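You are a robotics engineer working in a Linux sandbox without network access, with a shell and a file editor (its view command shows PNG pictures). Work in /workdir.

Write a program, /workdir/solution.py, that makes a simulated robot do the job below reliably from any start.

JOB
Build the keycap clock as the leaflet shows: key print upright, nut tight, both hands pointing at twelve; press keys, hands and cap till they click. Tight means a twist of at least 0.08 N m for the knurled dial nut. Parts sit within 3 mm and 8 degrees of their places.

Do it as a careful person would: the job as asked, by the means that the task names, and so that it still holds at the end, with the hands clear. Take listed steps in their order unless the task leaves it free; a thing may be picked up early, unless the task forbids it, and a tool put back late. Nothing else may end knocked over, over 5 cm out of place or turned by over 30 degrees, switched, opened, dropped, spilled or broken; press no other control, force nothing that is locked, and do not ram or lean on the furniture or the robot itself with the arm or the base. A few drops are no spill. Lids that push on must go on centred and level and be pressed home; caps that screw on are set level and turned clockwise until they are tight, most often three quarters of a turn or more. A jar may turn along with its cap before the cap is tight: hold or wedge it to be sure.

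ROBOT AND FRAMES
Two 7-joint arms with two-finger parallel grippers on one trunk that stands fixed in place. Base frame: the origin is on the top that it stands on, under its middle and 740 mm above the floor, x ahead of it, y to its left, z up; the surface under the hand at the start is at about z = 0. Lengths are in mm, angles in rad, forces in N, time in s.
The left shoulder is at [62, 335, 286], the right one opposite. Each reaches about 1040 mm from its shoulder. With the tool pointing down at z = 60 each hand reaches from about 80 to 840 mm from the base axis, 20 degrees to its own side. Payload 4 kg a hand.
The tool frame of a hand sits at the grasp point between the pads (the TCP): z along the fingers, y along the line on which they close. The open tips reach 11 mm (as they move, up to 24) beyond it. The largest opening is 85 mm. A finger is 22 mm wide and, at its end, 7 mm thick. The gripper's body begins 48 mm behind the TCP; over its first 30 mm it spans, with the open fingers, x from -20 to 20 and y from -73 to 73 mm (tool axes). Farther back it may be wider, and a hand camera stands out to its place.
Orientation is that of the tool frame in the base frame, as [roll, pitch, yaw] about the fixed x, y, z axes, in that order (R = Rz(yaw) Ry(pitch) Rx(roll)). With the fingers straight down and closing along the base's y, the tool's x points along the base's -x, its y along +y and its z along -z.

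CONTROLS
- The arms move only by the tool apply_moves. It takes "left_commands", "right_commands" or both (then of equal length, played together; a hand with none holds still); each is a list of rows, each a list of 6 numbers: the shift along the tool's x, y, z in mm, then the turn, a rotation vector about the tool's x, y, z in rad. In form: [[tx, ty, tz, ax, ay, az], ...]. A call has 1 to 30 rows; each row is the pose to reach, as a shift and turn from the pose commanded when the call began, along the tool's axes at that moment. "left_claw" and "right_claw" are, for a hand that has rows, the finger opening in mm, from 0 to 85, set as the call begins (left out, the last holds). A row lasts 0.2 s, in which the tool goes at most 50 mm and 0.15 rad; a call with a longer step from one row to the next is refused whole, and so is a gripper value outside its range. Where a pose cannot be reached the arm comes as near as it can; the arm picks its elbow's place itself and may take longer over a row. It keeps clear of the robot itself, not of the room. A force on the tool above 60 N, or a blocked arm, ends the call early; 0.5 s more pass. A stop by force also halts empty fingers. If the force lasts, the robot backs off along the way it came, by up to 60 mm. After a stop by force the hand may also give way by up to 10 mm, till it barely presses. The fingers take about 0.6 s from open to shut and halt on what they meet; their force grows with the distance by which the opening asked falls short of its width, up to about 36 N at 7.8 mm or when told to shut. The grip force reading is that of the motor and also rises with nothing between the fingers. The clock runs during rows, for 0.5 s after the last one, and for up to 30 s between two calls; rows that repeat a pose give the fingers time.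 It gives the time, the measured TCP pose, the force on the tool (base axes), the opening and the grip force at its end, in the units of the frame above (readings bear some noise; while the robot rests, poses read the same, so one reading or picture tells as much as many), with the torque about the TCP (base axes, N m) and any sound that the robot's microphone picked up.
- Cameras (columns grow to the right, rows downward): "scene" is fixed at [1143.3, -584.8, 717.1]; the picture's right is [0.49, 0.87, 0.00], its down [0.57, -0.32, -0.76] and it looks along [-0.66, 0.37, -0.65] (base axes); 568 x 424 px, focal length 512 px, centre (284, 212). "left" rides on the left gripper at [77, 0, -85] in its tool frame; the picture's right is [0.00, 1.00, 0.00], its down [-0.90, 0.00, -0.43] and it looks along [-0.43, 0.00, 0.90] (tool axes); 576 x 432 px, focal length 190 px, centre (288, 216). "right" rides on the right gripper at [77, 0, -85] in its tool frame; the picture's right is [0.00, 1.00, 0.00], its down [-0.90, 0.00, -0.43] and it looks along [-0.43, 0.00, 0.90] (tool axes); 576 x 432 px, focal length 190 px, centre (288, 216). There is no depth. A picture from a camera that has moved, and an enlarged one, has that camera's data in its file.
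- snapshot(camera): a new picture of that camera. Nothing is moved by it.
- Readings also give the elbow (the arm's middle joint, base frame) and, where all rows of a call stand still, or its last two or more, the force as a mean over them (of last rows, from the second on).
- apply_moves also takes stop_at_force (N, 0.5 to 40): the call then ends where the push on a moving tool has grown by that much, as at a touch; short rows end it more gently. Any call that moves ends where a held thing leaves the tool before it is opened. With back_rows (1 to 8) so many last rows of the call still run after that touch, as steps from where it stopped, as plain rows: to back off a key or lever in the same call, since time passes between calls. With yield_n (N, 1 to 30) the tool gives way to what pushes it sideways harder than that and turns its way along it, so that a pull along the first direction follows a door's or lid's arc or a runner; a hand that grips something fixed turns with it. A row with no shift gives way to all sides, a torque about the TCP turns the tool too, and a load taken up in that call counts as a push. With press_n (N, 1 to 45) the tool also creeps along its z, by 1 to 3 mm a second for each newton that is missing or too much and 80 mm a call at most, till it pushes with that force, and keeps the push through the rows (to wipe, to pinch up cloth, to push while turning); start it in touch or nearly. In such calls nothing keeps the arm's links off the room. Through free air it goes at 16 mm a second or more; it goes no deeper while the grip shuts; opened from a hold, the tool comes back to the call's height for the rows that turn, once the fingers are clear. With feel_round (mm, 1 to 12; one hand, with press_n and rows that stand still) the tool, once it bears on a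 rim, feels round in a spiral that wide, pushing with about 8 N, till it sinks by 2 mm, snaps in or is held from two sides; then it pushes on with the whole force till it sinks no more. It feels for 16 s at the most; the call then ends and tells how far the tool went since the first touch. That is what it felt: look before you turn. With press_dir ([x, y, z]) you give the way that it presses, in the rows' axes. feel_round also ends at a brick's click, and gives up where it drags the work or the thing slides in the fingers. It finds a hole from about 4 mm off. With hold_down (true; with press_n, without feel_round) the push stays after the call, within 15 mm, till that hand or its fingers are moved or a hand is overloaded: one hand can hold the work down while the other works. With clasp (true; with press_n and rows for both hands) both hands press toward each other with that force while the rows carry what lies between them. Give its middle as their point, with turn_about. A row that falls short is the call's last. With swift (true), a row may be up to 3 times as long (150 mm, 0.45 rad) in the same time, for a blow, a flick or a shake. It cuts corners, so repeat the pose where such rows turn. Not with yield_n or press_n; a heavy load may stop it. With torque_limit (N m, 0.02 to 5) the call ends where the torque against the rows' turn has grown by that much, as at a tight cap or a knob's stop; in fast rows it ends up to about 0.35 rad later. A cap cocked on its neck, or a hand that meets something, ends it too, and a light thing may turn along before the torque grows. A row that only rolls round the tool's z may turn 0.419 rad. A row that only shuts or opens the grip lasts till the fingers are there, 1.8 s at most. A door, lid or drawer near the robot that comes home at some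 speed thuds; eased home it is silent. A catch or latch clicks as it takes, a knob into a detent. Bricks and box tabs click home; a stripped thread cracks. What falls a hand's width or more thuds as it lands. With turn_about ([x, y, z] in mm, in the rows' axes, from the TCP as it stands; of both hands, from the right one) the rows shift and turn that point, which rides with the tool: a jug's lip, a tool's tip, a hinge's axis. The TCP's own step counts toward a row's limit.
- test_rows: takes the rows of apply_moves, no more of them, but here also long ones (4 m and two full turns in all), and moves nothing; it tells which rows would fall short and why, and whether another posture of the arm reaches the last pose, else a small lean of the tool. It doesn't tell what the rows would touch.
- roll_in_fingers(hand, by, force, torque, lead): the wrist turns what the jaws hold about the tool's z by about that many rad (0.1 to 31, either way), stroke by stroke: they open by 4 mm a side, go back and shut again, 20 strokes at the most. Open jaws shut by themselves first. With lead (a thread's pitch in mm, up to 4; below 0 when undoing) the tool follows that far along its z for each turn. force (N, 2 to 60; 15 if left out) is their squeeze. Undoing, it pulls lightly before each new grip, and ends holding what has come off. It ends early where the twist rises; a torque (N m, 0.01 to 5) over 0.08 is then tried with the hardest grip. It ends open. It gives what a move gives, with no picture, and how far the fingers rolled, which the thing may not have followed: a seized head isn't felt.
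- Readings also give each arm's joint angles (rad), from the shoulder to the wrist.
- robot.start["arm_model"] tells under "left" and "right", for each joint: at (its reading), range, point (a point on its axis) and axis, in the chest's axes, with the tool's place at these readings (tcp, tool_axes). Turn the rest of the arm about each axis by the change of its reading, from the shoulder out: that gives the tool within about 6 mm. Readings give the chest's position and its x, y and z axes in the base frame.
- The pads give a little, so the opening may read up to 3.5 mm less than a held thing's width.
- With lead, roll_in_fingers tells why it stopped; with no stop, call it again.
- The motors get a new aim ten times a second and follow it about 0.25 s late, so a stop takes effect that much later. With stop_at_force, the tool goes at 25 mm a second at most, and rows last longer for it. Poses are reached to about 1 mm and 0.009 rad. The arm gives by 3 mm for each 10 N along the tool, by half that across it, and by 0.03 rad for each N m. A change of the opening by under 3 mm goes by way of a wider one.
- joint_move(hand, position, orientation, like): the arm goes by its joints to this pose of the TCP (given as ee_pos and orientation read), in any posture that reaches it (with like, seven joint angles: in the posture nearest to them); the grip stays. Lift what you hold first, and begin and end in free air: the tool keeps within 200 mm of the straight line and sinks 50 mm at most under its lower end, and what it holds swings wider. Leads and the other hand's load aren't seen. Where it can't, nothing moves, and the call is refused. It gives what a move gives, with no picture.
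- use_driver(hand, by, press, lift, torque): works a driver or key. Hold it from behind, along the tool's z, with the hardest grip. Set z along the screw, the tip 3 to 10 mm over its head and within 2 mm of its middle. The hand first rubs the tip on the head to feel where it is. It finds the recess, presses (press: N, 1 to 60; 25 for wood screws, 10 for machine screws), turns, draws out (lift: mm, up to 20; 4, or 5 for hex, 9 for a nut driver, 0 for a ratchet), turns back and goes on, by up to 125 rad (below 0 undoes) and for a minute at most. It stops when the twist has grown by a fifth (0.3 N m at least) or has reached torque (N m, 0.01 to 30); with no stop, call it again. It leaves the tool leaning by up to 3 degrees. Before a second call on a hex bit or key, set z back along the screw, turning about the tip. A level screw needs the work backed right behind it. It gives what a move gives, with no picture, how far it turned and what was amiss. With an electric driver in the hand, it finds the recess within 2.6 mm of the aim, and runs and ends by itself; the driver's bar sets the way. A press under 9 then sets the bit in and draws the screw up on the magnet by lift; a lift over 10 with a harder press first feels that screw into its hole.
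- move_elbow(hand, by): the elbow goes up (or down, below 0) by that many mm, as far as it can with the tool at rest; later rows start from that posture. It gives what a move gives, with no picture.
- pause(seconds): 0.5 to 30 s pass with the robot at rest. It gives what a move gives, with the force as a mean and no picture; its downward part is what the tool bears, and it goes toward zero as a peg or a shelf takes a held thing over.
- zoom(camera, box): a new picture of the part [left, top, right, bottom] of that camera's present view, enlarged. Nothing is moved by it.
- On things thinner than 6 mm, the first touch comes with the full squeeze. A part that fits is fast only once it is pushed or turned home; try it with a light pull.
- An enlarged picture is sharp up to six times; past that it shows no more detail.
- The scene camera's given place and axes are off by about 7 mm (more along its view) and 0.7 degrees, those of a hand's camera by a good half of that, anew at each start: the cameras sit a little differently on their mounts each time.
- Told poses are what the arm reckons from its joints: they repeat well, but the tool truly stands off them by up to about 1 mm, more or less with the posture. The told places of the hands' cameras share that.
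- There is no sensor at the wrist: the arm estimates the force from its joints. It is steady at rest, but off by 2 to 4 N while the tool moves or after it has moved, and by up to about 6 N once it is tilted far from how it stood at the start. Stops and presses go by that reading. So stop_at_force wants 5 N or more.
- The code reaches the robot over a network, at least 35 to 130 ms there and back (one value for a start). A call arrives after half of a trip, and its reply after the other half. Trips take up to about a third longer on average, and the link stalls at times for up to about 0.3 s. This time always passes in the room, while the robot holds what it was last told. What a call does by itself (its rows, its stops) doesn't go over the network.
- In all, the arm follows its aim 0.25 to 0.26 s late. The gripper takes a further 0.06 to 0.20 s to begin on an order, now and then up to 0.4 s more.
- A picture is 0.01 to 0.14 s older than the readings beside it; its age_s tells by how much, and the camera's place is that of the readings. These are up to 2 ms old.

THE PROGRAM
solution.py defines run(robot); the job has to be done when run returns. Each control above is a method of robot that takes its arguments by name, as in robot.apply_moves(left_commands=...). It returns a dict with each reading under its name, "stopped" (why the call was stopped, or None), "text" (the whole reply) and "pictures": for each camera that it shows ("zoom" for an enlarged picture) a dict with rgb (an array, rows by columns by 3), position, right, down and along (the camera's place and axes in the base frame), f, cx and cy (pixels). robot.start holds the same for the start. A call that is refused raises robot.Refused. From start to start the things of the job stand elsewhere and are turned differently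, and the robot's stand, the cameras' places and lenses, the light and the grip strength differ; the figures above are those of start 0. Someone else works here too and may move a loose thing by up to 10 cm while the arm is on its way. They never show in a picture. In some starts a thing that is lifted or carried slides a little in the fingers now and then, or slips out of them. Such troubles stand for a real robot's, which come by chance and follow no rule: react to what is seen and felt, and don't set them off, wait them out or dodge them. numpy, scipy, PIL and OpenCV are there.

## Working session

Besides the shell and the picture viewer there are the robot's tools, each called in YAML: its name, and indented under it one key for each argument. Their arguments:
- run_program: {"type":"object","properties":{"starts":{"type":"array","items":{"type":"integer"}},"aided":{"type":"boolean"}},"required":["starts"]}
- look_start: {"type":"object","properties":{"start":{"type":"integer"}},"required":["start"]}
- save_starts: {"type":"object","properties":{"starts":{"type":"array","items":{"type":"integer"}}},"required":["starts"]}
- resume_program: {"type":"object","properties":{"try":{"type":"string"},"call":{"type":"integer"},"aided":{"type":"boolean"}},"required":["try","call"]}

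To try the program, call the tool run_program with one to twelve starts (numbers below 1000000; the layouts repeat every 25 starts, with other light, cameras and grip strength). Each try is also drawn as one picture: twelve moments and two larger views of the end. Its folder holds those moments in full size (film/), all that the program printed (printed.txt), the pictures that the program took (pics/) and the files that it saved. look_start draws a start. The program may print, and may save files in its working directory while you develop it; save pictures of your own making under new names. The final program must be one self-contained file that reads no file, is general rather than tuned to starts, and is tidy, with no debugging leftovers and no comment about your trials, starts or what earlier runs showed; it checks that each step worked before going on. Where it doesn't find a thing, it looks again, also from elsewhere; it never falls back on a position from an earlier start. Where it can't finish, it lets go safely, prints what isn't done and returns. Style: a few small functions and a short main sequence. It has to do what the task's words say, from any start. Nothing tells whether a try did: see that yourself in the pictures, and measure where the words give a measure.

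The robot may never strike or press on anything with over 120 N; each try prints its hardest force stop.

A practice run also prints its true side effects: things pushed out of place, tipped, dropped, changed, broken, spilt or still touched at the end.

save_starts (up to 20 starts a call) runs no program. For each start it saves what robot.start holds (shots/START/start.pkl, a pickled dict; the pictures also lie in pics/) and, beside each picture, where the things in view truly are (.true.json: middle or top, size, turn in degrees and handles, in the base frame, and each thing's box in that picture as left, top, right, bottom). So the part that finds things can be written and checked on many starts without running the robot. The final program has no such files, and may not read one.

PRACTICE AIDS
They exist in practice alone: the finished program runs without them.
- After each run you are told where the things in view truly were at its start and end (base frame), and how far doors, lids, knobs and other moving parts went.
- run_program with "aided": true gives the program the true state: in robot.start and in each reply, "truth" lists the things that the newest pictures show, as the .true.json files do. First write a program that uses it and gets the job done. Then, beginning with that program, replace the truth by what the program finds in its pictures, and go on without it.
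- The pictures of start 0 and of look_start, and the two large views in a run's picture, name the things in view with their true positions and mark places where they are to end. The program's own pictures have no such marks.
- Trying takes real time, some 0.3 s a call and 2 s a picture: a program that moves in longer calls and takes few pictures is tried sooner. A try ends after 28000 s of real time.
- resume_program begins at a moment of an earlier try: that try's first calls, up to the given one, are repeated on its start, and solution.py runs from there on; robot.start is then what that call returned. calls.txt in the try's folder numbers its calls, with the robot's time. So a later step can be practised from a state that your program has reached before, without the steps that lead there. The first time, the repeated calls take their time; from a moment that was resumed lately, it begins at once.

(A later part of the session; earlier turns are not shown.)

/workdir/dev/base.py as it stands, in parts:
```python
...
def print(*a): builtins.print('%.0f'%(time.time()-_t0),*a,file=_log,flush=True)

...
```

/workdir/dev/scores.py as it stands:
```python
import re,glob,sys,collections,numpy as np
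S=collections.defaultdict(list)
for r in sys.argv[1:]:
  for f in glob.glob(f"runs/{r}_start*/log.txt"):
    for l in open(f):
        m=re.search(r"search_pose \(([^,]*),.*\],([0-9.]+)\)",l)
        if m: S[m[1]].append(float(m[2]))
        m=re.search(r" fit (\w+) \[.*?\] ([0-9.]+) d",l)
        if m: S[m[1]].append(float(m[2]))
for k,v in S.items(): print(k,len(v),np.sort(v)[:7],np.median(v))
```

View /workdir/tmp/b.png

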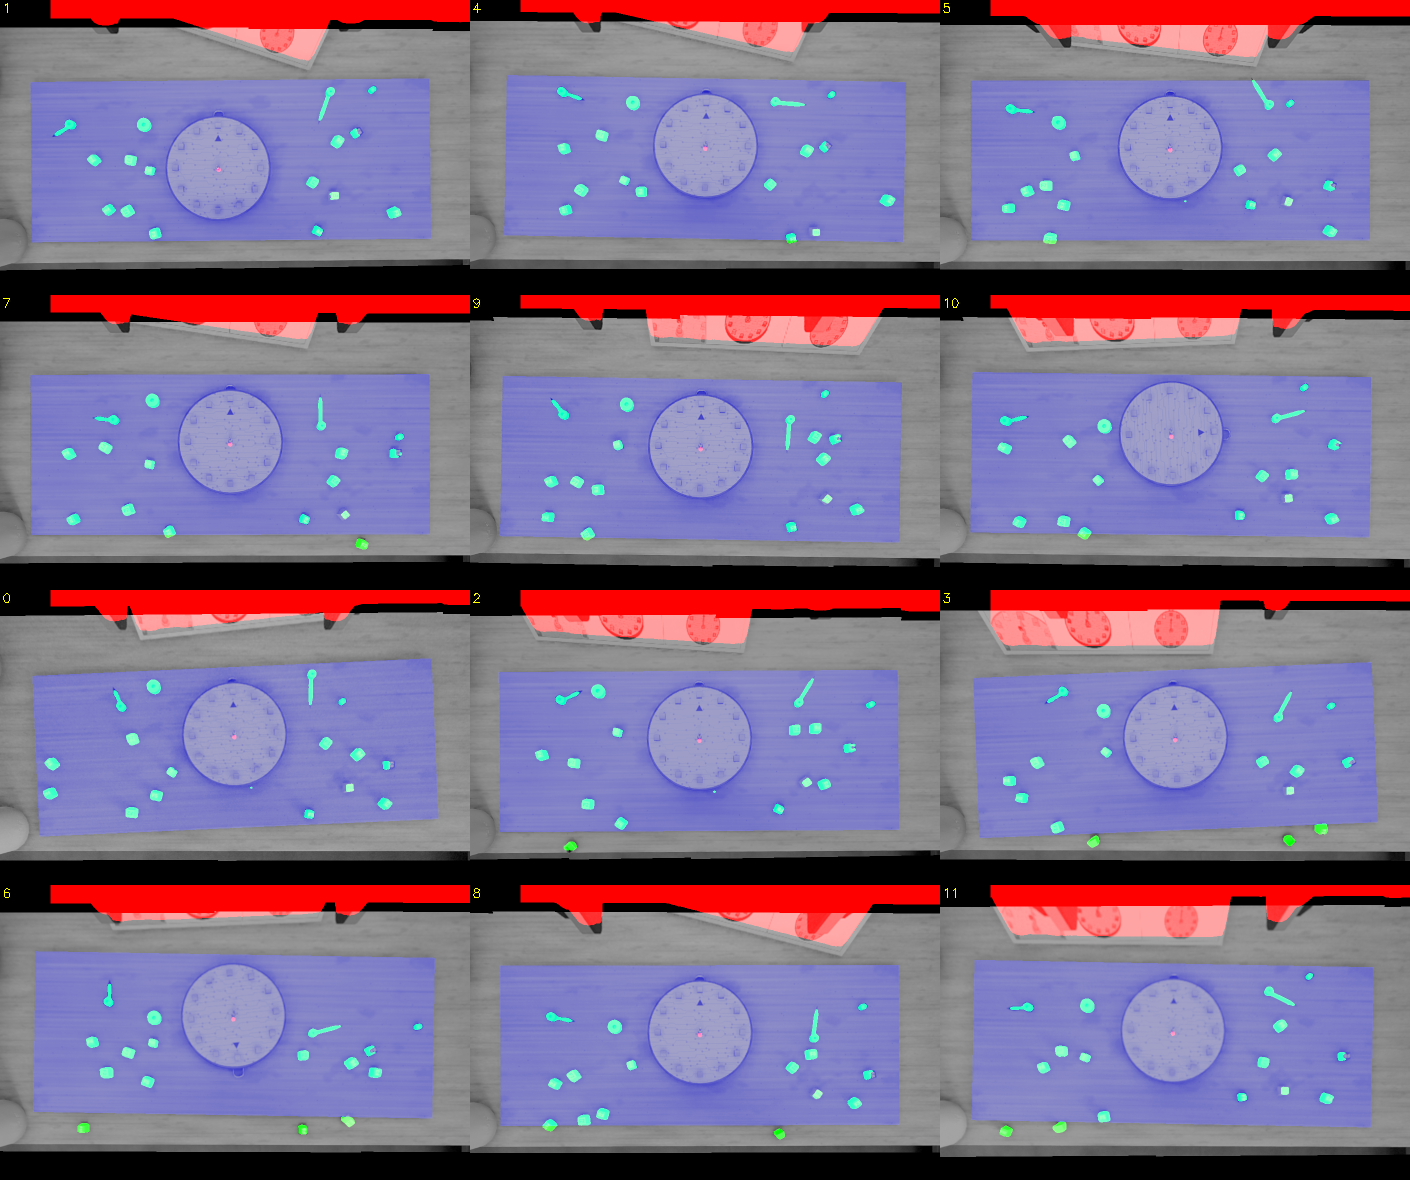

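```bash
cd /workdir && cat src/*.py dev/harness.py > solution.py && python -c "import ast;ast.parse(open('solution.py').read())"
```

```text
(no output)
```

run_program:
  starts: [3,6,8,11,27,50,53,61]
  aided: true

```text
start 3: the program ran to its end; ended at 1304 s after 844 calls; force stops 0; side effects: none; picture: runs/020_start3/film.png
truly, at the start (base frame, mm): round clock dial middle [530.0, -141.0, 38.0], turned 2.0 degrees; function keycap middle [703.0, -195.0, 16.0], turned 33.0 degrees; function keycap middle [298.0, -326.0, 16.0], turned -70.0 degrees; function keycap middle [824.0, -329.0, 10.0], turned -88.0 degrees; function keycap middle [203.0, -234.0, 16.0], turned 3.0 degrees; function keycap middle [368.0, -356.0, 8.0], turned -152.0 degrees; function keycap middle [772.0, -213.0, 16.0], turned 144.0 degrees; function keycap middle [257.0, -198.0, 16.0], turned 118.0 degrees; function keycap middle [875.0, -195.0, 16.0], turned -150.0 degrees; function keycap middle [759.0, -352.0, 7.0], turned -47.0 degrees; function keycap middle [393.0, -177.0, 16.0], turned 142.0 degrees; function keycap middle [755.0, -252.0, 16.0], turned 4.0 degrees; function keycap middle [227.0, -268.0, 16.0], turned -8.0 degrees; knurled dial nut middle [389.0, -96.0, 14.0], turned 156.0 degrees; hour hand middle [292.0, -66.0, 13.0], turned 121.0 degrees; minute hand middle [747.0, -81.0, 13.0], turned -28.0 degrees
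truly, at the end (base frame, mm): round clock dial middle [511.0, -226.0, 38.0], turned 1.0 degrees; function keycap middle [550.0, -166.0, 40.0], turned 1.0 degrees; function keycap middle [580.0, -194.0, 40.0], turned 1.0 degrees; function keycap middle [591.0, -234.0, 40.0], turned 1.0 degrees; function keycap middle [581.0, -274.0, 40.0], turned 1.0 degrees; function keycap middle [553.0, -304.0, 40.0], turned 1.0 degrees; function keycap middle [513.0, -316.0, 40.0], turned 1.0 degrees; function keycap middle [473.0, -306.0, 40.0], turned 1.0 degrees; function keycap middle [443.0, -277.0, 40.0], turned 1.0 degrees; function keycap middle [431.0, -237.0, 40.0], turned 1.0 degrees; function keycap middle [441.0, -197.0, 40.0], turned 1.0 degrees; function keycap middle [470.0, -167.0, 40.0], turned 1.0 degrees; function keycap middle [510.0, -156.0, 40.0], turned 1.0 degrees; knurled dial nut middle [511.0, -236.0, 38.0], turned 135.0 degrees; hour hand middle [511.0, -217.0, 48.0], turned 1.0 degrees; minute hand middle [511.0, -207.0, 57.0], turned 1.0 degrees

start 6: the program ran to its end; ended at 1093 s after 738 calls; force stops 0; side effects: none; picture: runs/020_start6/film.png
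truly, at the start (base frame, mm): round clock dial middle [527.0, -131.0, 38.0], turned -174.0 degrees; function keycap middle [664.0, -194.0, 16.0], turned 5.0 degrees; function keycap middle [276.0, -229.0, 16.0], turned -85.0 degrees; function keycap middle [807.0, -228.0, 16.0], turned 83.0 degrees; function keycap middle [248.0, -169.0, 16.0], turned 14.0 degrees; function keycap middle [357.0, -247.0, 16.0], turned -22.0 degrees; function keycap middle [760.0, -209.0, 16.0], turned 126.0 degrees; function keycap middle [318.0, -190.0, 16.0], turned -108.0 degrees; function keycap middle [798.0, -184.0, 16.0], turned 26.0 degrees; function keycap middle [668.0, -344.0, 7.0], turned 91.0 degrees; function keycap middle [368.0, -170.0, 16.0], turned -10.0 degrees; function keycap middle [757.0, -325.0, 12.0], turned -39.0 degrees; function keycap middle [224.0, -341.0, 7.0], turned -90.0 degrees; knurled dial nut middle [370.0, -121.0, 14.0], turned -175.0 degrees; hour hand middle [279.0, -71.0, 13.0], turned -1.0 degrees; minute hand middle [711.0, -143.0, 13.0], turned -75.0 degrees
truly, at the end (base frame, mm): round clock dial middle [532.0, -124.0, 38.0], turned 176.0 degrees; function keycap middle [488.0, -181.0, 40.0], turned 175.0 degrees; function keycap middle [461.0, -149.0, 40.0], turned 175.0 degrees; function keycap middle [453.0, -109.0, 40.0], turned 175.0 degrees; function keycap middle [467.0, -70.0, 40.0], turned 175.0 degrees; function keycap middle [498.0, -43.0, 40.0], turned 175.0 degrees; function keycap middle [539.0, -35.0, 40.0], turned 175.0 degrees; function keycap middle [578.0, -49.0, 40.0], turned 175.0 degrees; function keycap middle [605.0, -80.0, 40.0], turned 175.0 degrees; function keycap middle [613.0, -121.0, 40.0], turned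 175.0 degrees; function keycap middle [599.0, -160.0, 40.0], turned 175.0 degrees; function keycap middle [568.0, -187.0, 40.0], turned 175.0 degrees; function keycap middle [527.0, -195.0, 40.0], turned 175.0 degrees; knurled dial nut middle [533.0, -115.0, 38.0], turned 172.0 degrees; hour hand middle [532.0, -133.0, 48.0], turned 176.0 degrees; minute hand middle [531.0, -144.0, 57.0], turned 176.0 degrees

start 8: the program ran to its end; ended at 1144 s after 749 calls; force stops 0; side effects: none; picture: runs/020_start8/film.png
truly, at the start (base frame, mm): round clock dial middle [520.0, -140.0, 38.0], turned 0.0 degrees; function keycap middle [703.0, -216.0, 16.0], turned -129.0 degrees; function keycap middle [290.0, -319.0, 16.0], turned 8.0 degrees; function keycap middle [826.0, -287.0, 16.0], turned 37.0 degrees; function keycap middle [233.0, -247.0, 16.0], turned 151.0 degrees; function keycap middle [327.0, -307.0, 16.0], turned 165.0 degrees; function keycap middle [740.0, -190.0, 16.0], turned 8.0 degrees; function keycap middle [270.0, -231.0, 16.0], turned -54.0 degrees; function keycap middle [856.0, -231.0, 16.0], turned -77.0 degrees; function keycap middle [679.0, -350.0, 8.0], turned 116.0 degrees; function keycap middle [384.0, -210.0, 16.0], turned -71.0 degrees; function keycap middle [750.0, -268.0, 16.0], turned 146.0 degrees; function keycap middle [222.0, -329.0, 16.0], turned -129.0 degrees; knurled dial nut middle [352.0, -135.0, 14.0], turned -58.0 degrees; hour hand middle [244.0, -117.0, 13.0], turned -100.0 degrees; minute hand middle [750.0, -129.0, 13.0], turned -8.0 degrees
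truly, at the end (base frame, mm): round clock dial middle [523.0, -143.0, 38.0], turned -8.0 degrees; function keycap middle [571.0, -89.0, 40.0], turned -7.0 degrees; function keycap middle [596.0, -122.0, 40.0], turned -8.0 degrees; function keycap middle [601.0, -164.0, 40.0], turned -8.0 degrees; function keycap middle [585.0, -202.0, 40.0], turned -8.0 degrees; function keycap middle [552.0, -227.0, 40.0], turned -8.0 degrees; function keycap middle [511.0, -232.0, 40.0], turned -8.0 degrees; function keycap middle [473.0, -215.0, 40.0], turned -8.0 degrees; function keycap middle [448.0, -182.0, 40.0], turned -8.0 degrees; function keycap middle [443.0, -141.0, 40.0], turned -8.0 degrees; function keycap middle [459.0, -103.0, 40.0], turned -7.0 degrees; function keycap middle [492.0, -78.0, 40.0], turned -8.0 degrees; function keycap middle [533.0, -73.0, 40.0], turned -8.0 degrees; knurled dial nut middle [522.0, -152.0, 38.0], turned -77.0 degrees; hour hand middle [525.0, -134.0, 48.0], turned -8.0 degrees; minute hand middle [526.0, -123.0, 57.0], turned -8.0 degrees

start 11: the program ran to its end; ended at 1075 s after 740 calls; force stops 0; side effects: none; picture: runs/020_start11/film.png
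truly, at the start (base frame, mm): round clock dial middle [525.0, -138.0, 38.0], turned -1.0 degrees; function keycap middle [704.0, -205.0, 16.0], turned 79.0 degrees; function keycap middle [300.0, -337.0, 8.0], turned -164.0 degrees; function keycap middle [829.0, -276.0, 16.0], turned 158.0 degrees; function keycap middle [269.0, -217.0, 16.0], turned -155.0 degrees; function keycap middle [389.0, -315.0, 16.0], turned 10.0 degrees; function keycap middle [738.0, -133.0, 16.0], turned -52.0 degrees; function keycap middle [305.0, -184.0, 16.0], turned 2.0 degrees; function keycap middle [864.0, -193.0, 16.0], turned -176.0 degrees; function keycap middle [663.0, -275.0, 16.0], turned -82.0 degrees; function keycap middle [352.0, -197.0, 16.0], turned -109.0 degrees; function keycap middle [744.0, -261.0, 16.0], turned 1.0 degrees; function keycap middle [189.0, -346.0, 7.0], turned -21.0 degrees; knurled dial nut middle [356.0, -95.0, 14.0], turned -1.0 degrees; hour hand middle [219.0, -98.0, 13.0], turned 92.0 degrees; minute hand middle [741.0, -77.0, 13.0], turned -116.0 degrees
truly, at the end (base frame, mm): round clock dial middle [526.0, -137.0, 38.0], turned -1.0 degrees; function keycap middle [567.0, -79.0, 40.0], turned -2.0 degrees; function keycap middle [596.0, -109.0, 40.0], turned -2.0 degrees; function keycap middle [606.0, -149.0, 40.0], turned -2.0 degrees; function keycap middle [594.0, -189.0, 40.0], turned -2.0 degrees; function keycap middle [564.0, -217.0, 40.0], turned -2.0 degrees; function keycap middle [524.0, -227.0, 40.0], turned -2.0 degrees; function keycap middle [484.0, -215.0, 40.0], turned -2.0 degrees; function keycap middle [455.0, -185.0, 40.0], turned -2.0 degrees; function keycap middle [446.0, -145.0, 40.0], turned -2.0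 degrees; function keycap middle [457.0, -105.0, 40.0], turned -1.0 degrees; function keycap middle [487.0, -77.0, 40.0], turned -2.0 degrees; function keycap middle [528.0, -67.0, 40.0], turned -2.0 degrees; knurled dial nut middle [526.0, -147.0, 38.0], turned -26.0 degrees; hour hand middle [526.0, -129.0, 48.0], turned -1.0 degrees; minute hand middle [526.0, -118.0, 57.0], turned -2.0 degrees

start 27: the program ran to its end; ended at 1077 s after 716 calls; force stops 0; side effects: none; picture: runs/020_start27/film.png
truly, at the start (base frame, mm): round clock dial middle [520.0, -140.0, 38.0], turned 0.0 degrees; function keycap middle [709.0, -131.0, 16.0], turned -176.0 degrees; function keycap middle [299.0, -276.0, 16.0], turned -6.0 degrees; function keycap middle [767.0, -239.0, 16.0], turned 112.0 degrees; function keycap middle [209.0, -178.0, 16.0], turned -72.0 degrees; function keycap middle [364.0, -314.0, 16.0], turned -36.0 degrees; function keycap middle [750.0, -128.0, 16.0], turned 179.0 degrees; function keycap middle [272.0, -194.0, 16.0], turned -5.0 degrees; function keycap middle [818.0, -167.0, 16.0], turned -84.0 degrees; function keycap middle [677.0, -288.0, 16.0], turned 151.0 degrees; function keycap middle [358.0, -134.0, 16.0], turned 77.0 degrees; function keycap middle [730.0, -235.0, 16.0], turned -54.0 degrees; function keycap middle [261.0, -362.0, 7.0], turned -140.0 degrees; knurled dial nut middle [321.0, -53.0, 14.0], turned -25.0 degrees; hour hand middle [263.0, -61.0, 13.0], turned -64.0 degrees; minute hand middle [732.0, -52.0, 13.0], turned -32.0 degrees
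truly, at the end (base frame, mm): round clock dial middle [525.0, -139.0, 38.0], turned -12.0 degrees; function keycap middle [577.0, -89.0, 40.0], turned -13.0 degrees; function keycap middle [599.0, -124.0, 40.0], turned -12.0 degrees; function keycap middle [601.0, -165.0, 40.0], turned -12.0 degrees; function keycap middle [582.0, -202.0, 40.0], turned -12.0 degrees; function keycap middle [547.0, -224.0, 40.0], turned -12.0 degrees; function keycap middle [506.0, -226.0, 40.0], turned -12.0 degrees; function keycap middle [469.0, -207.0, 40.0], turned -12.0 degrees; function keycap middle [447.0, -172.0, 40.0], turned -13.0 degrees; function keycap middle [445.0, -131.0, 40.0], turned -12.0 degrees; function keycap middle [464.0, -94.0, 40.0], turned -12.0 degrees; function keycap middle [499.0, -72.0, 40.0], turned -12.0 degrees; function keycap middle [540.0, -70.0, 40.0], turned -12.0 degrees; knurled dial nut middle [523.0, -148.0, 38.0], turned -60.0 degrees; hour hand middle [527.0, -130.0, 48.0], turned -13.0 degrees; minute hand middle [529.0, -119.0, 57.0], turned -12.0 degrees

start 50: the program ran to its end; ended at 1027 s after 707 calls; force stops 0; side effects: none; picture: runs/020_start50/film.png
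truly, at the start (base frame, mm): round clock dial middle [526.0, -135.0, 38.0], turned 2.0 degrees; function keycap middle [707.0, -159.0, 16.0], turned -38.0 degrees; function keycap middle [322.0, -296.0, 16.0], turned 172.0 degrees; function keycap middle [823.0, -278.0, 16.0], turned 52.0 degrees; function keycap middle [164.0, -198.0, 16.0], turned -52.0 degrees; function keycap middle [371.0, -262.0, 16.0], turned -13.0 degrees; function keycap middle [770.0, -181.0, 16.0], turned 133.0 degrees; function keycap middle [324.0, -149.0, 16.0], turned 19.0 degrees; function keycap middle [830.0, -202.0, 16.0], turned -88.0 degrees; function keycap middle [674.0, -299.0, 16.0], turned -9.0 degrees; function keycap middle [402.0, -215.0, 16.0], turned 54.0 degrees; function keycap middle [750.0, -246.0, 16.0], turned 4.0 degrees; function keycap middle [160.0, -257.0, 16.0], turned -153.0 degrees; knurled dial nut middle [367.0, -47.0, 14.0], turned 125.0 degrees; hour hand middle [294.0, -68.0, 13.0], turned 24.0 degrees; minute hand middle [678.0, -52.0, 13.0], turned 178.0 degrees
truly, at the end (base frame, mm): round clock dial middle [531.0, -136.0, 38.0], turned 2.0 degrees; function keycap middle [569.0, -75.0, 40.0], turned 3.0 degrees; function keycap middle [599.0, -103.0, 40.0], turned 2.0 degrees; function keycap middle [611.0, -143.0, 40.0], turned 3.0 degrees; function keycap middle [602.0, -183.0, 40.0], turned 2.0 degrees; function keycap middle [574.0, -213.0, 40.0], turned 3.0 degrees; function keycap middle [534.0, -226.0, 40.0], turned 2.0 degrees; function keycap middle [494.0, -216.0, 40.0], turned 2.0 degrees; function keycap middle [463.0, -188.0, 40.0], turned 2.0 degrees; function keycap middle [451.0, -149.0, 40.0], turned 3.0 degrees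; function keycap middle [461.0, -108.0, 40.0], turned 2.0 degrees; function keycap middle [489.0, -78.0, 40.0], turned 2.0 degrees; function keycap middle [528.0, -66.0, 40.0], turned 2.0 degrees; knurled dial nut middle [531.0, -146.0, 38.0], turned 102.0 degrees; hour hand middle [531.0, -127.0, 48.0], turned 2.0 degrees; minute hand middle [530.0, -116.0, 57.0], turned 2.0 degrees

start 53: the program ran to its end; ended at 1112 s after 749 calls; force stops 0; side effects: none; picture: runs/020_start53/film.png
truly, at the start (base frame, mm): round clock dial middle [530.0, -141.0, 38.0], turned 2.0 degrees; function keycap middle [703.0, -195.0, 16.0], turned 33.0 degrees; function keycap middle [298.0, -326.0, 16.0], turned -70.0 degrees; function keycap middle [824.0, -329.0, 10.0], turned -88.0 degrees; function keycap middle [203.0, -234.0, 16.0], turned 3.0 degrees; function keycap middle [368.0, -356.0, 8.0], turned -152.0 degrees; function keycap middle [772.0, -213.0, 16.0], turned 144.0 degrees; function keycap middle [257.0, -198.0, 16.0], turned 118.0 degrees; function keycap middle [875.0, -195.0, 16.0], turned -150.0 degrees; function keycap middle [759.0, -352.0, 7.0], turned -47.0 degrees; function keycap middle [393.0, -177.0, 16.0], turned 142.0 degrees; function keycap middle [755.0, -252.0, 16.0], turned 4.0 degrees; function keycap middle [227.0, -268.0, 16.0], turned -8.0 degrees; knurled dial nut middle [389.0, -96.0, 14.0], turned 156.0 degrees; hour hand middle [292.0, -66.0, 13.0], turned 121.0 degrees; minute hand middle [747.0, -81.0, 13.0], turned -28.0 degrees
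truly, at the end (base frame, mm): round clock dial middle [539.0, -136.0, 38.0], turned -6.0 degrees; function keycap middle [586.0, -81.0, 40.0], turned -6.0 degrees; function keycap middle [612.0, -114.0, 40.0], turned -7.0 degrees; function keycap middle [618.0, -155.0, 40.0], turned -6.0 degrees; function keycap middle [603.0, -193.0, 40.0], turned -6.0 degrees; function keycap middle [571.0, -219.0, 40.0], turned -6.0 degrees; function keycap middle [530.0, -225.0, 40.0], turned -7.0 degrees; function keycap middle [491.0, -210.0, 40.0], turned -6.0 degrees; function keycap middle [465.0, -178.0, 40.0], turned -6.0 degrees; function keycap middle [459.0, -137.0, 40.0], turned -6.0 degrees; function keycap middle [474.0, -99.0, 40.0], turned -6.0 degrees; function keycap middle [506.0, -73.0, 40.0], turned -6.0 degrees; function keycap middle [547.0, -66.0, 40.0], turned -6.0 degrees; knurled dial nut middle [538.0, -146.0, 38.0], turned 126.0 degrees; hour hand middle [540.0, -127.0, 48.0], turned -5.0 degrees; minute hand middle [541.0, -117.0, 57.0], turned -6.0 degrees

start 61: the program ran to its end; ended at 1091 s after 701 calls; force stops 0; side effects: none; picture: runs/020_start61/film.png
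truly, at the start (base frame, mm): round clock dial middle [525.0, -138.0, 38.0], turned -1.0 degrees; function keycap middle [704.0, -205.0, 16.0], turned 79.0 degrees; function keycap middle [300.0, -337.0, 8.0], turned -164.0 degrees; function keycap middle [829.0, -276.0, 16.0], turned 158.0 degrees; function keycap middle [269.0, -217.0, 16.0], turned -155.0 degrees; function keycap middle [389.0, -315.0, 16.0], turned 10.0 degrees; function keycap middle [738.0, -133.0, 16.0], turned -52.0 degrees; function keycap middle [305.0, -184.0, 16.0], turned 2.0 degrees; function keycap middle [864.0, -193.0, 16.0], turned -176.0 degrees; function keycap middle [663.0, -275.0, 16.0], turned -82.0 degrees; function keycap middle [352.0, -197.0, 16.0], turned -109.0 degrees; function keycap middle [744.0, -261.0, 16.0], turned 1.0 degrees; function keycap middle [189.0, -346.0, 7.0], turned -21.0 degrees; knurled dial nut middle [356.0, -95.0, 14.0], turned -1.0 degrees; hour hand middle [219.0, -98.0, 13.0], turned 92.0 degrees; minute hand middle [741.0, -77.0, 13.0], turned -116.0 degrees
truly, at the end (base frame, mm): round clock dial middle [526.0, -135.0, 38.0], turned -8.0 degrees; function keycap middle [573.0, -81.0, 40.0], turned -7.0 degrees; function keycap middle [598.0, -114.0, 40.0], turned -7.0 degrees; function keycap middle [604.0, -155.0, 40.0], turned -7.0 degrees; function keycap middle [588.0, -193.0, 40.0], turned -8.0 degrees; function keycap middle [555.0, -218.0, 40.0], turned -7.0 degrees; function keycap middle [514.0, -224.0, 40.0], turned -7.0 degrees; function keycap middle [476.0, -208.0, 40.0], turned -8.0 degrees; function keycap middle [451.0, -175.0, 40.0], turned -7.0 degrees; function keycap middle [445.0, -134.0, 40.0], turned -7.0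 degrees; function keycap middle [461.0, -96.0, 40.0], turned -8.0 degrees; function keycap middle [494.0, -71.0, 40.0], turned -7.0 degrees; function keycap middle [535.0, -65.0, 40.0], turned -7.0 degrees; knurled dial nut middle [525.0, -144.0, 38.0], turned -31.0 degrees; hour hand middle [527.0, -126.0, 48.0], turned -8.0 degrees; minute hand middle [528.0, -115.0, 57.0], turned -7.0 degrees
```

```bash
cd /workdir && ./sm 020 && cat > dev/endm.py <<'EOF'
import sys,glob,cv2,numpy as np
ims=[]
for d in sorted(glob.glob(f"/workdir/runs/{int(sys.argv[1]):03d}_start*"),key=lambda d:int(d.split("start")[1])):
    f=sorted(glob.glob(d+"/pics/*_zoom.png"),key=lambda f:int(f.split("/")[-1].split("_")[0]))[-2]
    im=cv2.resize(cv2.imread(f),(400,300),interpolation=cv2.INTER_AREA)
    cv2.putText(im,d.split("start")[1],(4,20),0,.7,(0,255,255),2);ims.append(im)
while len(ims)%4: ims.append(ims[0]*0)
cv2.imwrite("/workdir/tmp/end.png",np.vstack([np.hstack(ims[i:i+4]) for i in range(0,len(ims),4)]))
EOF
python dev/endm.py 20
```

```text
== start11  strokes 36 top 0 lay 6 15 ['snap']
#126 ! lower (-,key F3) LEFT
== start27  strokes 31 top 0 lay 5 15 ['snap']
#58 ! pick (-,key F2,,,) it is no longer where it was seen
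== start3  strokes 44 top 0 lay 11 15 ['snap']
#13 ! calibrate ((-,-,-,-,-),35) the views of the dial do not agree
#233 ! line_up (-,key F5,20) the dial is not where it was
== start50  strokes 44 top 0 lay 4 15 ['snap']
== start53  strokes 22 top 2 lay 9 15 ['snap']
== start6  strokes 22 top 1 lay 6 15 ['snap']
#153 ! lower (-,key F4) LEFT
#167 ! inspect (-,key F4,) it was not found
#213 ! pick (-,key F5,,,) it is no longer where it was seen
== start61  strokes 21 top 0 lay 6 15 ['snap']
#107 ! pick (-,key F3,,,) it is no longer where it was seen
== start8  strokes 29 top 0 lay 8 15 ['snap']
#58 ! pick (-,key F2,,,) it is no longer where it was seen
```

View /workdir/tmp/end.png

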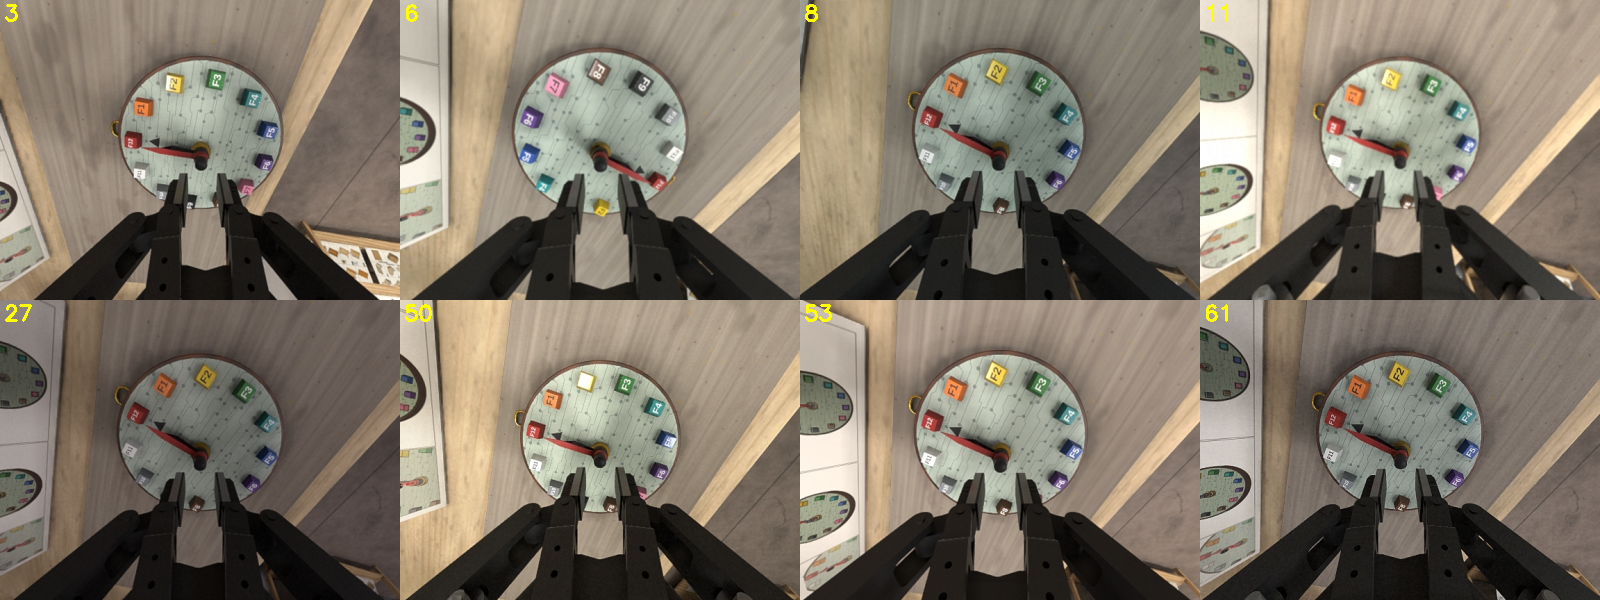

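```bash
cd /workdir && for s in 3 50 11; do echo == $s; grep -E "press_n" runs/020_start$s/log.txt | awk '/w 2[0-3]\./' | sed -E 's/.*press_n.: ([0-9.]+)\}.*M ([-0-9.]+) w ([0-9.]+).*/\2/' | tr '\n' ' '; echo; grep "fit track_dial" runs/020_start$s/log.txt | tail -62 | head -50| sed -E 's/.*yaw ([-0-9.]+) tilt.*/\1/' | tr '\n' ' '; echo; done; ./lg 020 3 1 26 | cut -c1-150
```

```text
== 3
0.14 0.17 0.02 0.15 0.0 0.19 0.06 0.05 0.01 0.01 -0.06 0.02 0.01 0.05 0.17 0.17 0.21 0.09 0.01 0.05 0.15 0.25 0.32 0.12 0.3 0.15 0.04 0.17 0.2 0.13 0.09 0.21 0.21 0.03 0.18 0.16 0.03 0.35 0.17 0.11 0.3 0.17 0.11 0.31 0.2 0.42 
1.5 1.5 1.4 1.5 1.4 1.5 1.4 1.4 1.4 1.4 1.4 1.4 1.5 1.5 1.5 1.4 1.4 1.4 1.5 1.5 1.4 1.5 1.5 1.5 1.5 1.5 1.4 1.4 1.4 1.4 1.4 1.4 1.3 1.5 1.4 1.4 1.3 1.4 1.3 1.3 1.3 1.3 1.3 1.3 1.1 1.1 1.2 1.1 1.0 1.0 
== 50
0.29 0.24 0.08 0.11 0.1 0.17 0.06 0.06 -0.02 0.21 0.09 0.18 0.05 0.03 0.16 0.07 0.12 0.0 0.26 0.24 0.21 0.24 0.34 0.3 0.27 0.24 0.1 0.3 0.41 0.02 0.33 0.28 0.13 0.17 0.19 0.3 -0.1 0.47 0.29 0.18 0.24 0.22 0.11 0.38 0.28 0.47 
2.5 2.4 2.3 2.5 2.3 2.4 2.4 2.4 2.4 2.4 2.4 2.4 2.3 2.3 2.4 2.4 2.3 2.3 2.3 2.4 2.3 2.3 2.4 2.4 2.3 2.4 2.3 2.3 2.3 2.3 2.3 2.3 2.3 2.2 2.3 2.3 2.3 2.3 2.3 2.1 2.3 2.3 2.3 2.3 2.3 2.3 2.4 2.3 2.3 2.3 
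== 11
0.01 -0.01 0.16 0.03 0.14 -0.1 0.07 0.09 0.13 0.03 0.14 0.12 0.12 0.03 0.12 0.01 0.09 0.05 0.04 -0.07 0.32 0.3 0.13 0.14 0.39 0.04 0.01 0.32 0.21 -0.01 0.27 0.19 0.16 0.3 0.22 0.09 0.35 0.31 
-1.1 -1.1 -1.1 -1.1 -1.2 -1.1 -1.1 -1.1 -1.0 -1.1 -1.1 -1.1 -1.2 -1.2 -1.1 -1.1 -1.1 -1.1 -1.1 -1.2 -1.1 -1.2 -1.2 -1.2 -1.3 -1.2 -1.3 -1.2 -1.2 -1.2 -1.2 -1.2 -1.4 -1.2 -1.2 -1.3 -1.3 -1.2 -1.2 -1.2 -1.4 -1.3 -1.3 -1.5 -1.4 -1.6 -1.6 -1.7 -1.6 -1.7 
#1 0 {} t 3.8 [496.7, -433.5, 300.6] F [0.7, 0.3, -0.8] M -0.04 w 85.1 
#2 . joint 0 {} t 7.5 [519.6, -174.9, 380.0] F [1.1, 0.7, -1.7] M 0.09 w 85.1 
#4 8 {} t 10.3 [536.9, -173.5, 128.4] F [-0.1, -0.1, 0.2] M 0.07 w 85.1 
#6 10 {} t 13.5 [494.8, -150.6, 123.6] F [1.4, 2.0, -2.2] M -0.08 w 85.1 
#8 18 {} t 18.4 [492.0, -233.5, 130.5] F [0.0, 1.1, -0.8] M -0.06 w 85.1 
#10 18 {} t 23.2 [512.5, -292.3, 119.8] F [1.0, -1.5, -1.9] M -0.01 w 85.1 
#12 11 {} t 26.6 [503.1, -207.5, 126.2] F [2.0, -1.0, -1.6] M 0.08 w 85.1 
#13 SETBACK in calibrate ((-,-,-,-),35) the views of the dial do not agree
#14 1 {c85.0} t 30.7 [503.0, -207.8, 126.2] F [2.0, -0.4, -1.3] M 0.09 w 85.1 
#15 2 {} t 31.7 [499.8, -195.1, 158.5] F [0.3, 1.8, -1.8] M 0.12 w 85.1 
#16 . joint 0 {} t 40.0 [450.1, -215.0, 360.2] F [0.3, 2.4, -3.2] M 0.13 w 85.1 
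#18 8 {} t 42.8 [508.9, -259.4, 128.5] F [0.9, -0.3, -1.0] M -0.03 w 85.1 
#20 11 {} t 46.2 [491.5, -173.7, 123.5] F [0.4, 0.0, 0.1] M 0.15 w 85.1 
#22 18 {} t 51.0 [492.4, -233.0, 130.5] F [0.7, 1.4, -0.4] M 0.25 w 85.1 
#24 18 {} t 55.9 [512.7, -293.2, 119.8] F [0.6, 0.3, -0.5] M -0.08 w 85.1 
#26 11 {} t 59.3 [502.0, -208.0, 126.2] F [0.4, 0.7, -1.4] M 0.05 w 85.1 
```

```bash
cd /workdir && cat > dev/t7.py <<'EOF'
import glob,re,numpy as np
for d in sorted(glob.glob("runs/019_*")+glob.glob("runs/020_*")):
    L=open(d+"/log.txt").read().split("\n")
    a=[i for i,l in enumerate(L) if " set_on_thread" in l][-1]; b=[i for i,l in enumerate(L) if " tighten_nut" in l][-1]
    calls=[(("roll" if "press_n" in l else "open" if "35.2" in l else "other"),float(re.search(r" M (\S+)",l)[1])) for l in L[a:b] if " . apply" in l]
    drops=[round(p[1]-q[1],2) for p,q in zip(calls,calls[1:]) if p[0]=="roll" and q[0]=="open"]
    tw=[m for k,m in calls if k=="roll"]
    print(d[5:],len(tw),"base %.2f past %.2f"%(np.mean(tw[:18]),np.mean(tw[19:])),drops)
EOF
python dev/t7.py
```

```text
019_start1 21 base -0.02 past 0.23 [0.06, 0.0, -0.01, 0.01, 0.03, 0.03]
019_start10 30 base 0.05 past 0.20 [-0.02, -0.02, -0.02, -0.06, -0.03, 0.06, 0.1]
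019_start4 22 base -0.04 past 0.07 [0.03, -0.04, -0.01, 0.03, 0.04, 0.05]
019_start5 22 base 0.02 past 0.16 [-0.03, 0.08, 0.05, 0.03, -0.1, 0.03]
019_start7 22 base -0.03 past 0.04 [-0.02, 0.07, 0.02, 0.07, -0.05, -0.01]
019_start9 27 base -0.05 past 0.07 [-0.04, -0.01, -0.02, -0.01, 0.1, 0.01, 0.19]
020_start11 36 base 0.07 past 0.20 [0.12, -0.06, 0.2, -0.12, 0.0, 0.03, 0.14]
020_start27 31 base 0.19 past 0.27 [0.06, 0.04, 0.03, 0.04, -0.01, 0.0, 0.26]
020_start3 44 base 0.07 past 0.19 [0.05, 0.1, 0.0, 0.03, -0.04, 0.08, 0.14, 0.16]
020_start50 44 base 0.11 past 0.25 [0.0, -0.13, 0.05, 0.05, -0.06, 0.0, 0.16, 0.2]
020_start53 22 base 0.01 past 0.19 [0.02, -0.01, -0.06, 0.03, -0.01, 0.02]
020_start6 22 base 0.06 past 0.17 [0.07, 0.02, 0.06, 0.07, 0.02, -0.15]
020_start61 21 base 0.07 past 0.29 [0.25, 0.04, -0.13, 0.07, -0.02, -0.06]
020_start8 29 base 0.03 past 0.18 [0.02, -0.08, -0.03, 0.02, -0.07, 0.0, 0.0]
```

```bash
cd /workdir && ./lg 020 3 226 262 | cut -c1-170; python dev/scores.py 020
```

```text
#226 fit pick [446.5 -108.6 9.3 | yaw 0.0 tilt 0.0] 0.91 d [-0.15 0. 0. 0. 0. 0. ] ([447.0, -109.0, 16.0], 36.0, 0)
#227 2 {sf12} t 363.6 [446.3, -108.6, 34.8] F [-0.8, 1.1, -0.2] M 0.04 w 29.7 
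#228 1 {c0.0} t 364.8 [446.3, -108.7, 34.9] F [-0.6, 1.3, -0.5] M 0.06 w 16.8 
#229 3 {} t 366.1 [446.5, -108.6, 104.8] F [0.4, 1.0, 0.0] M 0.07 w 16.8 
#230 7 {} t 368.3 [549.2, -303.7, 104.8] F [1.5, 1.4, -2.2] M 0.08 w 16.8 
#231 2 {} t 369.3 [548.8, -303.6, 79.0] F [-0.8, -0.1, 0.4] M 0.18 w 16.8 
#233 fit track_dial [509.8 -236.5 33.3 | yaw 1.9 tilt 0.0] 0.38 d [ 2.98 -1.31 0. 0. 0. 0. ] ([510.0, -233.0, 38.0], 2.0, 0)
#233 SETBACK in line_up (key F5,20) the dial is not where it was
#234 3 {} t 370.9 [548.7, -303.2, 140.2] F [0.6, -0.1, -2.2] M 0.0 w 16.8 
#235 20 {} t 375.6 [469.7, -232.5, 316.1] F [1.6, -0.4, -1.7] M 0.15 w 16.8 
#236 6 {} t 377.4 [449.8, -215.3, 359.9] F [0.7, -0.1, -2.2] M 0.08 w 16.8 
#237 . joint 0 {} t 379.0 [449.8, -215.3, 359.6] F [1.7, 0.7, -1.7] M 0.09 w 16.8 
#240 fit track_dial [510.0 -242.3 33.3 | yaw 2.0 tilt 0.0] 0.89 d [ 3. -7.16 0. 0. 0. 0.01] ([510.0, -233.0, 38.0], 2.0, 0)
#240 fit track_dial [510.0 -242.3 33.3 | yaw 2.0 tilt 0.0] 0.89 d [-0.02 -0.35 0. 0. 0. 0. ] ([510.0, -233.0, 38.0], 2.0, 0)
#241 16 {} t 384.3 [444.6, -110.4, 75.2] F [-0.5, -0.8, -0.8] M 0.15 w 16.8 
#242 2 {} t 385.4 [444.6, -111.1, 51.1] F [0.5, 1.1, 0.6] M 0.02 w 16.8 
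#243 1 {sf8} t 386.6 [445.1, -110.9, 35.4] F [0.3, 0.5, -0.7] M -0.02 w 16.8 
#244 1 {c28.8} t 387.7 [445.1, -111.0, 35.6] F [0.2, 0.3, -0.5] M -0.01 w 29.2 
#245 2 {} t 388.7 [445.1, -111.4, 70.6] F [1.8, -0.5, -1.1] M -0.06 w 29.2 
#245 set_down (-) -> [ 445. -111. 15.35]
#246 3 {} t 390.0 [445.0, -111.1, 140.5] F [0.8, 0.3, -1.0] M 0.12 w 29.2 
#247 16 {c85.0} t 393.8 [450.5, -214.9, 360.1] F [0.5, 2.3, -2.7] M -0.05 w 85.1 
#248 . joint 0 {} t 394.8 [450.5, -214.9, 359.7] F [1.0, 2.1, -2.3] M -0.04 w 85.1 
#251 fit track_dial [510.3 -242.4 33.3 | yaw 2.0 tilt 0.0] 0.89 d [ 0.29 -0.09 0. 0. 0. 0. ] ([510.0, -233.0, 38.0], 2.0, 0)
#251 likeliest_place (key F5) -> [ 445.06 -111.41 15.35]
#252 8 {c30.0} t 397.9 [444.8, -111.1, 100.3] F [0.2, 1.2, -0.4] M 0.08 w 30.8 
#254 20 {c30.0} t 402.7 [445.2, -111.3, 100.4] F [-0.4, 2.2, -1.9] M 0.13 w 30.8 
#255 3 {c30.0} t 403.9 [445.8, -111.7, 100.6] F [0.3, 1.2, -0.2] M 0.13 w 30.8 
#256 search_pose (key F5,[ 445.06 -111.41 15.35],(-)) -> ([444.5 -110.9 8.9 | yaw 29.3 tilt 0.8],0.88)
#256 inspect (key F5,[ 445.06 -111.41 15.35]) -> [444.5 -110.9 9.3 | yaw -60.7 tilt 0.0]
#256 choose_grip (key F5,[444.5 -110.9 9.3 | yaw -60.7 tilt 0.0],[510.3 -242.4 33.3 | yaw 2.0 tilt 0.0],-) -> ([444.5 -110.9 34.8 | yaw 29.3 tilt 180.0],[-0.0 0.0 25.5 | 
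#257 12 {c30.0} t 408.1 [444.9, -111.5, 62.8] F [-0.6, 2.2, -0.4] M 0.15 w 30.8 
#258 fit pick [444.8 -110.9 9.3 | yaw 0.0 tilt 0.0] 0.84 d [0.21 0.09 0. 0. 0. 0. ] ([445.0, -111.0, 16.0], -60.0, 0)
#259 2 {sf12} t 410.2 [444.4, -110.3, 34.4] F [1.3, -1.2, -0.9] M 0.07 w 30.8 
#260 1 {c0.0} t 411.5 [444.4, -110.3, 34.5] F [0.5, -0.7, -1.3] M 0.06 w 17.2 
#261 3 {} t 412.7 [444.2, -111.0, 104.9] F [0.8, 1.4, -1.8] M 0.2 w 17.2 
#262 13 {} t 416.0 [552.2, -310.4, 104.8] F [0.4, 2.8, -1.6] M 0.18 w 17.2 
track_dial 672 [0.38 0.56 0.59 0.59 0.6  0.61 0.62] 0.75
key F1 8 [0.91 0.92 0.96 0.96 0.97 0.98 0.98] 0.965
pick 189 [0.01 0.06 0.08 0.12 0.61 0.63 0.66] 0.84
line_up 145 [0.5  0.5  0.53 0.53 0.54 0.57 0.57] 0.69
confirm 131 [0.65 0.67 0.67 0.68 0.68 0.69 0.69] 0.8
key F2 16 [0.71 0.72 0.86 0.87 0.89 0.9  0.9 ] 0.92
key F3 17 [0.79 0.81 0.82 0.84 0.84 0.85 0.85] 0.85
key F4 17 [0.43 0.76 0.78 0.85 0.87 0.87 0.88] 0.89
key F5 12 [0.76 0.83 0.85 0.86 0.88 0.9  0.92] 0.91
key F6 8 [0.88 0.92 0.92 0.93 0.95 0.96 0.97] 0.94
key F7 10 [0.83 0.84 0.88 0.9  0.9  0.91 0.93] 0.905
key F8 16 [0.67 0.76 0.8  0.83 0.84 0.84 0.88] 0.895
key F9 13 [0.72 0.72 0.77 0.78 0.8  0.81 0.83] 0.83
key F10 8 [0.81 0.86 0.87 0.88 0.88 0.9  0.91] 0.88
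key F11 9 [0.8  0.82 0.84 0.88 0.89 0.9  0.94] 0.89
key F12 17 [0.72 0.78 0.82 0.82 0.83 0.84 0.85] 0.86
dial nut 8 [0.84 0.88 0.88 0.88 0.88 0.9  0.91] 0.88
set_on_thread 8 [0.79 0.81 0.81 0.81 0.84 0.86 0.86] 0.825
hour hand 8 [0.9  0.91 0.92 0.94 0.95 0.95 0.95] 0.945
minute hand 8 [0.89 0.91 0.91 0.92 0.92 0.95 0.95] 0.92
cap 15 [0.88 0.91 0.92 0.92 0.92 0.92 0.92] 0.93
```

```bash
cd /workdir && ./lg 020 3 186 226 | cut -c1-200
```

```text
#186 1 {sf6} t 294.9 [577.1, -273.2, 61.2] F [0.9, 1.3, -2.5] M 0.13 w 16.8 
#187 6 {p5} t 296.8 [577.4, -273.1, 59.3] F [0.0, 0.2, 4.7] M 0.07 w 16.8 
#188 6 {p6.5} t 298.6 [577.5, -273.0, 59.2] F [-0.6, 0.2, 6.2] M 0.0 w 16.8 
#188 lower (key F4) -> 0.35
#189 6 {p9} t 300.5 [577.2, -273.4, 58.4] F [-2.0, 0.4, 8.6] M -0.02 w 16.8 TEXT ['heard: snap']
#190 1 {c28.8} t 302.4 [577.1, -273.5, 58.4] F [-0.1, 2.2, -2.8] M 0.08 w 29.2 
#191 2 {} t 303.5 [576.5, -273.0, 87.6] F [0.0, 0.0, -2.3] M 0.0 w 29.2 
#192 1 {} t 304.3 [576.9, -273.3, 93.5] F [1.8, -0.9, -0.2] M 0.04 w 29.2 
#194 fit track_dial [506.9 -235.2 33.3 | yaw 1.6 tilt 0.0] 0.82 d [0.31 0.01 0. 0. 0. 0. ] ([507.0, -226.0, 38.0], 2.0, 0)
#194 fit confirm [577.2 -273.2 33.3 | yaw 1.5 tilt 0.0] 0.87 d [ 0.34 0.06 0. 0. 0. -0. ] ([578.0, -274.0, 40.0], 1.0, 0)
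#195 3 {} t 305.9 [576.5, -273.6, 139.6] F [0.2, 0.2, -1.2] M 0.09 w 29.2 
#196 20 {c85.0} t 310.6 [531.5, -194.1, 332.1] F [1.2, -0.3, -1.6] M 0.0 w 85.1 
#197 6 {c85.0} t 312.4 [519.7, -174.4, 379.8] F [0.6, -1.3, -2.1] M -0.01 w 85.1 
#198 . joint 0 {} t 313.5 [520.1, -174.8, 380.0] F [-0.8, -0.5, -1.9] M 0.0 w 85.1 
#201 fit track_dial [506.8 -235.3 33.3 | yaw 1.7 tilt 0.0] 0.88 d [-0.09 -0.12 0. 0. 0. 0. ] ([507.0, -226.0, 38.0], 2.0, 0)
#201 likeliest_place (key F5) -> [ 366.05 -354.87 6. ]
#202 11 {c30.0} t 317.2 [365.4, -354.7, 103.1] F [-0.3, 1.1, -0.4] M 0.1 w 29.7 
#203 2 {c30.0} t 318.2 [366.3, -354.7, 90.8] F [0.7, 0.5, -0.4] M 0.03 w 29.7 
#205 20 {c30.0} t 323.0 [365.9, -355.2, 91.4] F [1.6, 0.7, -1.1] M 0.01 w 29.7 
#206 3 {c30.0} t 324.3 [366.4, -355.2, 91.0] F [-0.4, 0.7, -0.7] M 0.14 w 29.7 
#207 search_pose (key F5,[ 366.05 -354.87 6. ],(-)) -> ([364.7 -349.6 9.1 | yaw 27.6 tilt 100.8],0.76)
#207 inspect (key F5,[ 366.05 -354.87 6. ]) -> [364.7 -349.6 9.1 | yaw 27.6 tilt 100.8]
#207 choose_grip (key F5,[364.7 -349.6 9.1 | yaw 27.6 tilt 100.8],[506.8 -235.3 33.3 | yaw 1.7 tilt 0.0],-) -> ([372.2 -364.0 28.1 | yaw -62.4 tilt 154.2],[0.0 21.7 12.3 | yaw -90.0 tilt 105.0])
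#208 19 {c30.0} t 329.6 [378.4, -374.6, 52.9] F [0.7, -0.2, -0.1] M 0.08 w 29.7 
#209 fit pick [364.7 -349.3 9.1 | yaw 0.0 tilt 0.0] 0.85 d [-0.03 0.33 0. 0. 0. 0. ] ([368.0, -356.0, 8.0], -152.0, 100)
#210 2 {sf12} t 331.7 [372.0, -363.1, 27.9] F [2.0, -0.4, 0.9] M 0.24 w 29.7 
#211 1 {c0.0} t 332.9 [372.0, -363.3, 27.9] F [1.5, -0.6, 0.5] M 0.18 w 17.9 
#212 3 {} t 334.3 [372.3, -363.6, 95.9] F [0.0, -1.5, -1.0] M -0.11 w 17.9 
#213 20 {} t 339.0 [445.0, -150.0, 95.6] F [1.2, -2.5, -1.6] M -0.08 w 17.9 
#214 4 {} t 340.4 [455.6, -117.9, 95.0] F [1.7, -4.1, -1.5] M -0.14 w 17.9 
#215 3 {} t 341.7 [455.3, -118.3, 48.4] F [1.9, -2.6, -0.1] M 0.03 w 17.9 
#216 1 {sf8} t 343.2 [456.0, -117.5, 39.8] F [2.1, -1.3, 0.4] M -0.05 w 17.9 STOP stopped in row 1 (right hand): the force on the tool changed by as much as was asked; the commanded pose now lies on t
#217 1 {c29.9} t 344.6 [454.6, -117.9, 39.7] F [1.9, 0.9, 0.7] M 0.09 w 29.9 
#218 2 {} t 345.6 [470.1, -143.3, 59.3] F [1.8, -1.1, -1.6] M 0.04 w 29.7 
#218 set_down (-) -> [ 446. -102. 15.35]
#219 10 {c30.0} t 348.3 [446.3, -102.6, 100.3] F [0.3, 0.3, -2.6] M 0.16 w 29.7 
#221 20 {c30.0} t 353.1 [446.2, -102.5, 99.5] F [-0.1, 0.7, -0.5] M 0.05 w 29.7 
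#222 3 {c30.0} t 354.4 [445.8, -102.4, 100.2] F [-0.3, -0.1, -1.8] M 0.11 w 29.7 
#223 search_pose (key F5,[ 446. -102. 15.35],(-)) -> ([446.7 -108.5 9.1 | yaw 37.0 tilt 1.2],0.90)
#223 inspect (key F5,[ 446. -102. 15.35]) -> [446.7 -108.6 9.3 | yaw 37.0 tilt 0.0]
#223 choose_grip (key F5,[446.7 -108.6 9.3 | yaw 37.0 tilt 0.0],[506.8 -235.3 33.3 | yaw 1.7 tilt 0.0],-) -> ([446.7 -108.6 34.8 | yaw 127.0 tilt 180.0],[-0.0 0.0 25.5 | yaw 90.0 tilt 180.0])
#224 20 {c30.0} t 360.0 [446.8, -108.6, 67.4] F [0.6, 2.0, -1.0] M 0.14 w 29.7 
#225 4 {c30.0} t 361.4 [446.7, -108.6, 63.0] F [1.6, 1.6, -0.4] M 0.1 w 29.7 
#226 fit pick [446.5 -108.6 9.3 | yaw 0.0 tilt 0.0] 0.91 d [-0.15 0. 0. 0. 0. 0. ] ([447.0, -109.0, 16.0], 36.0, 0)
```

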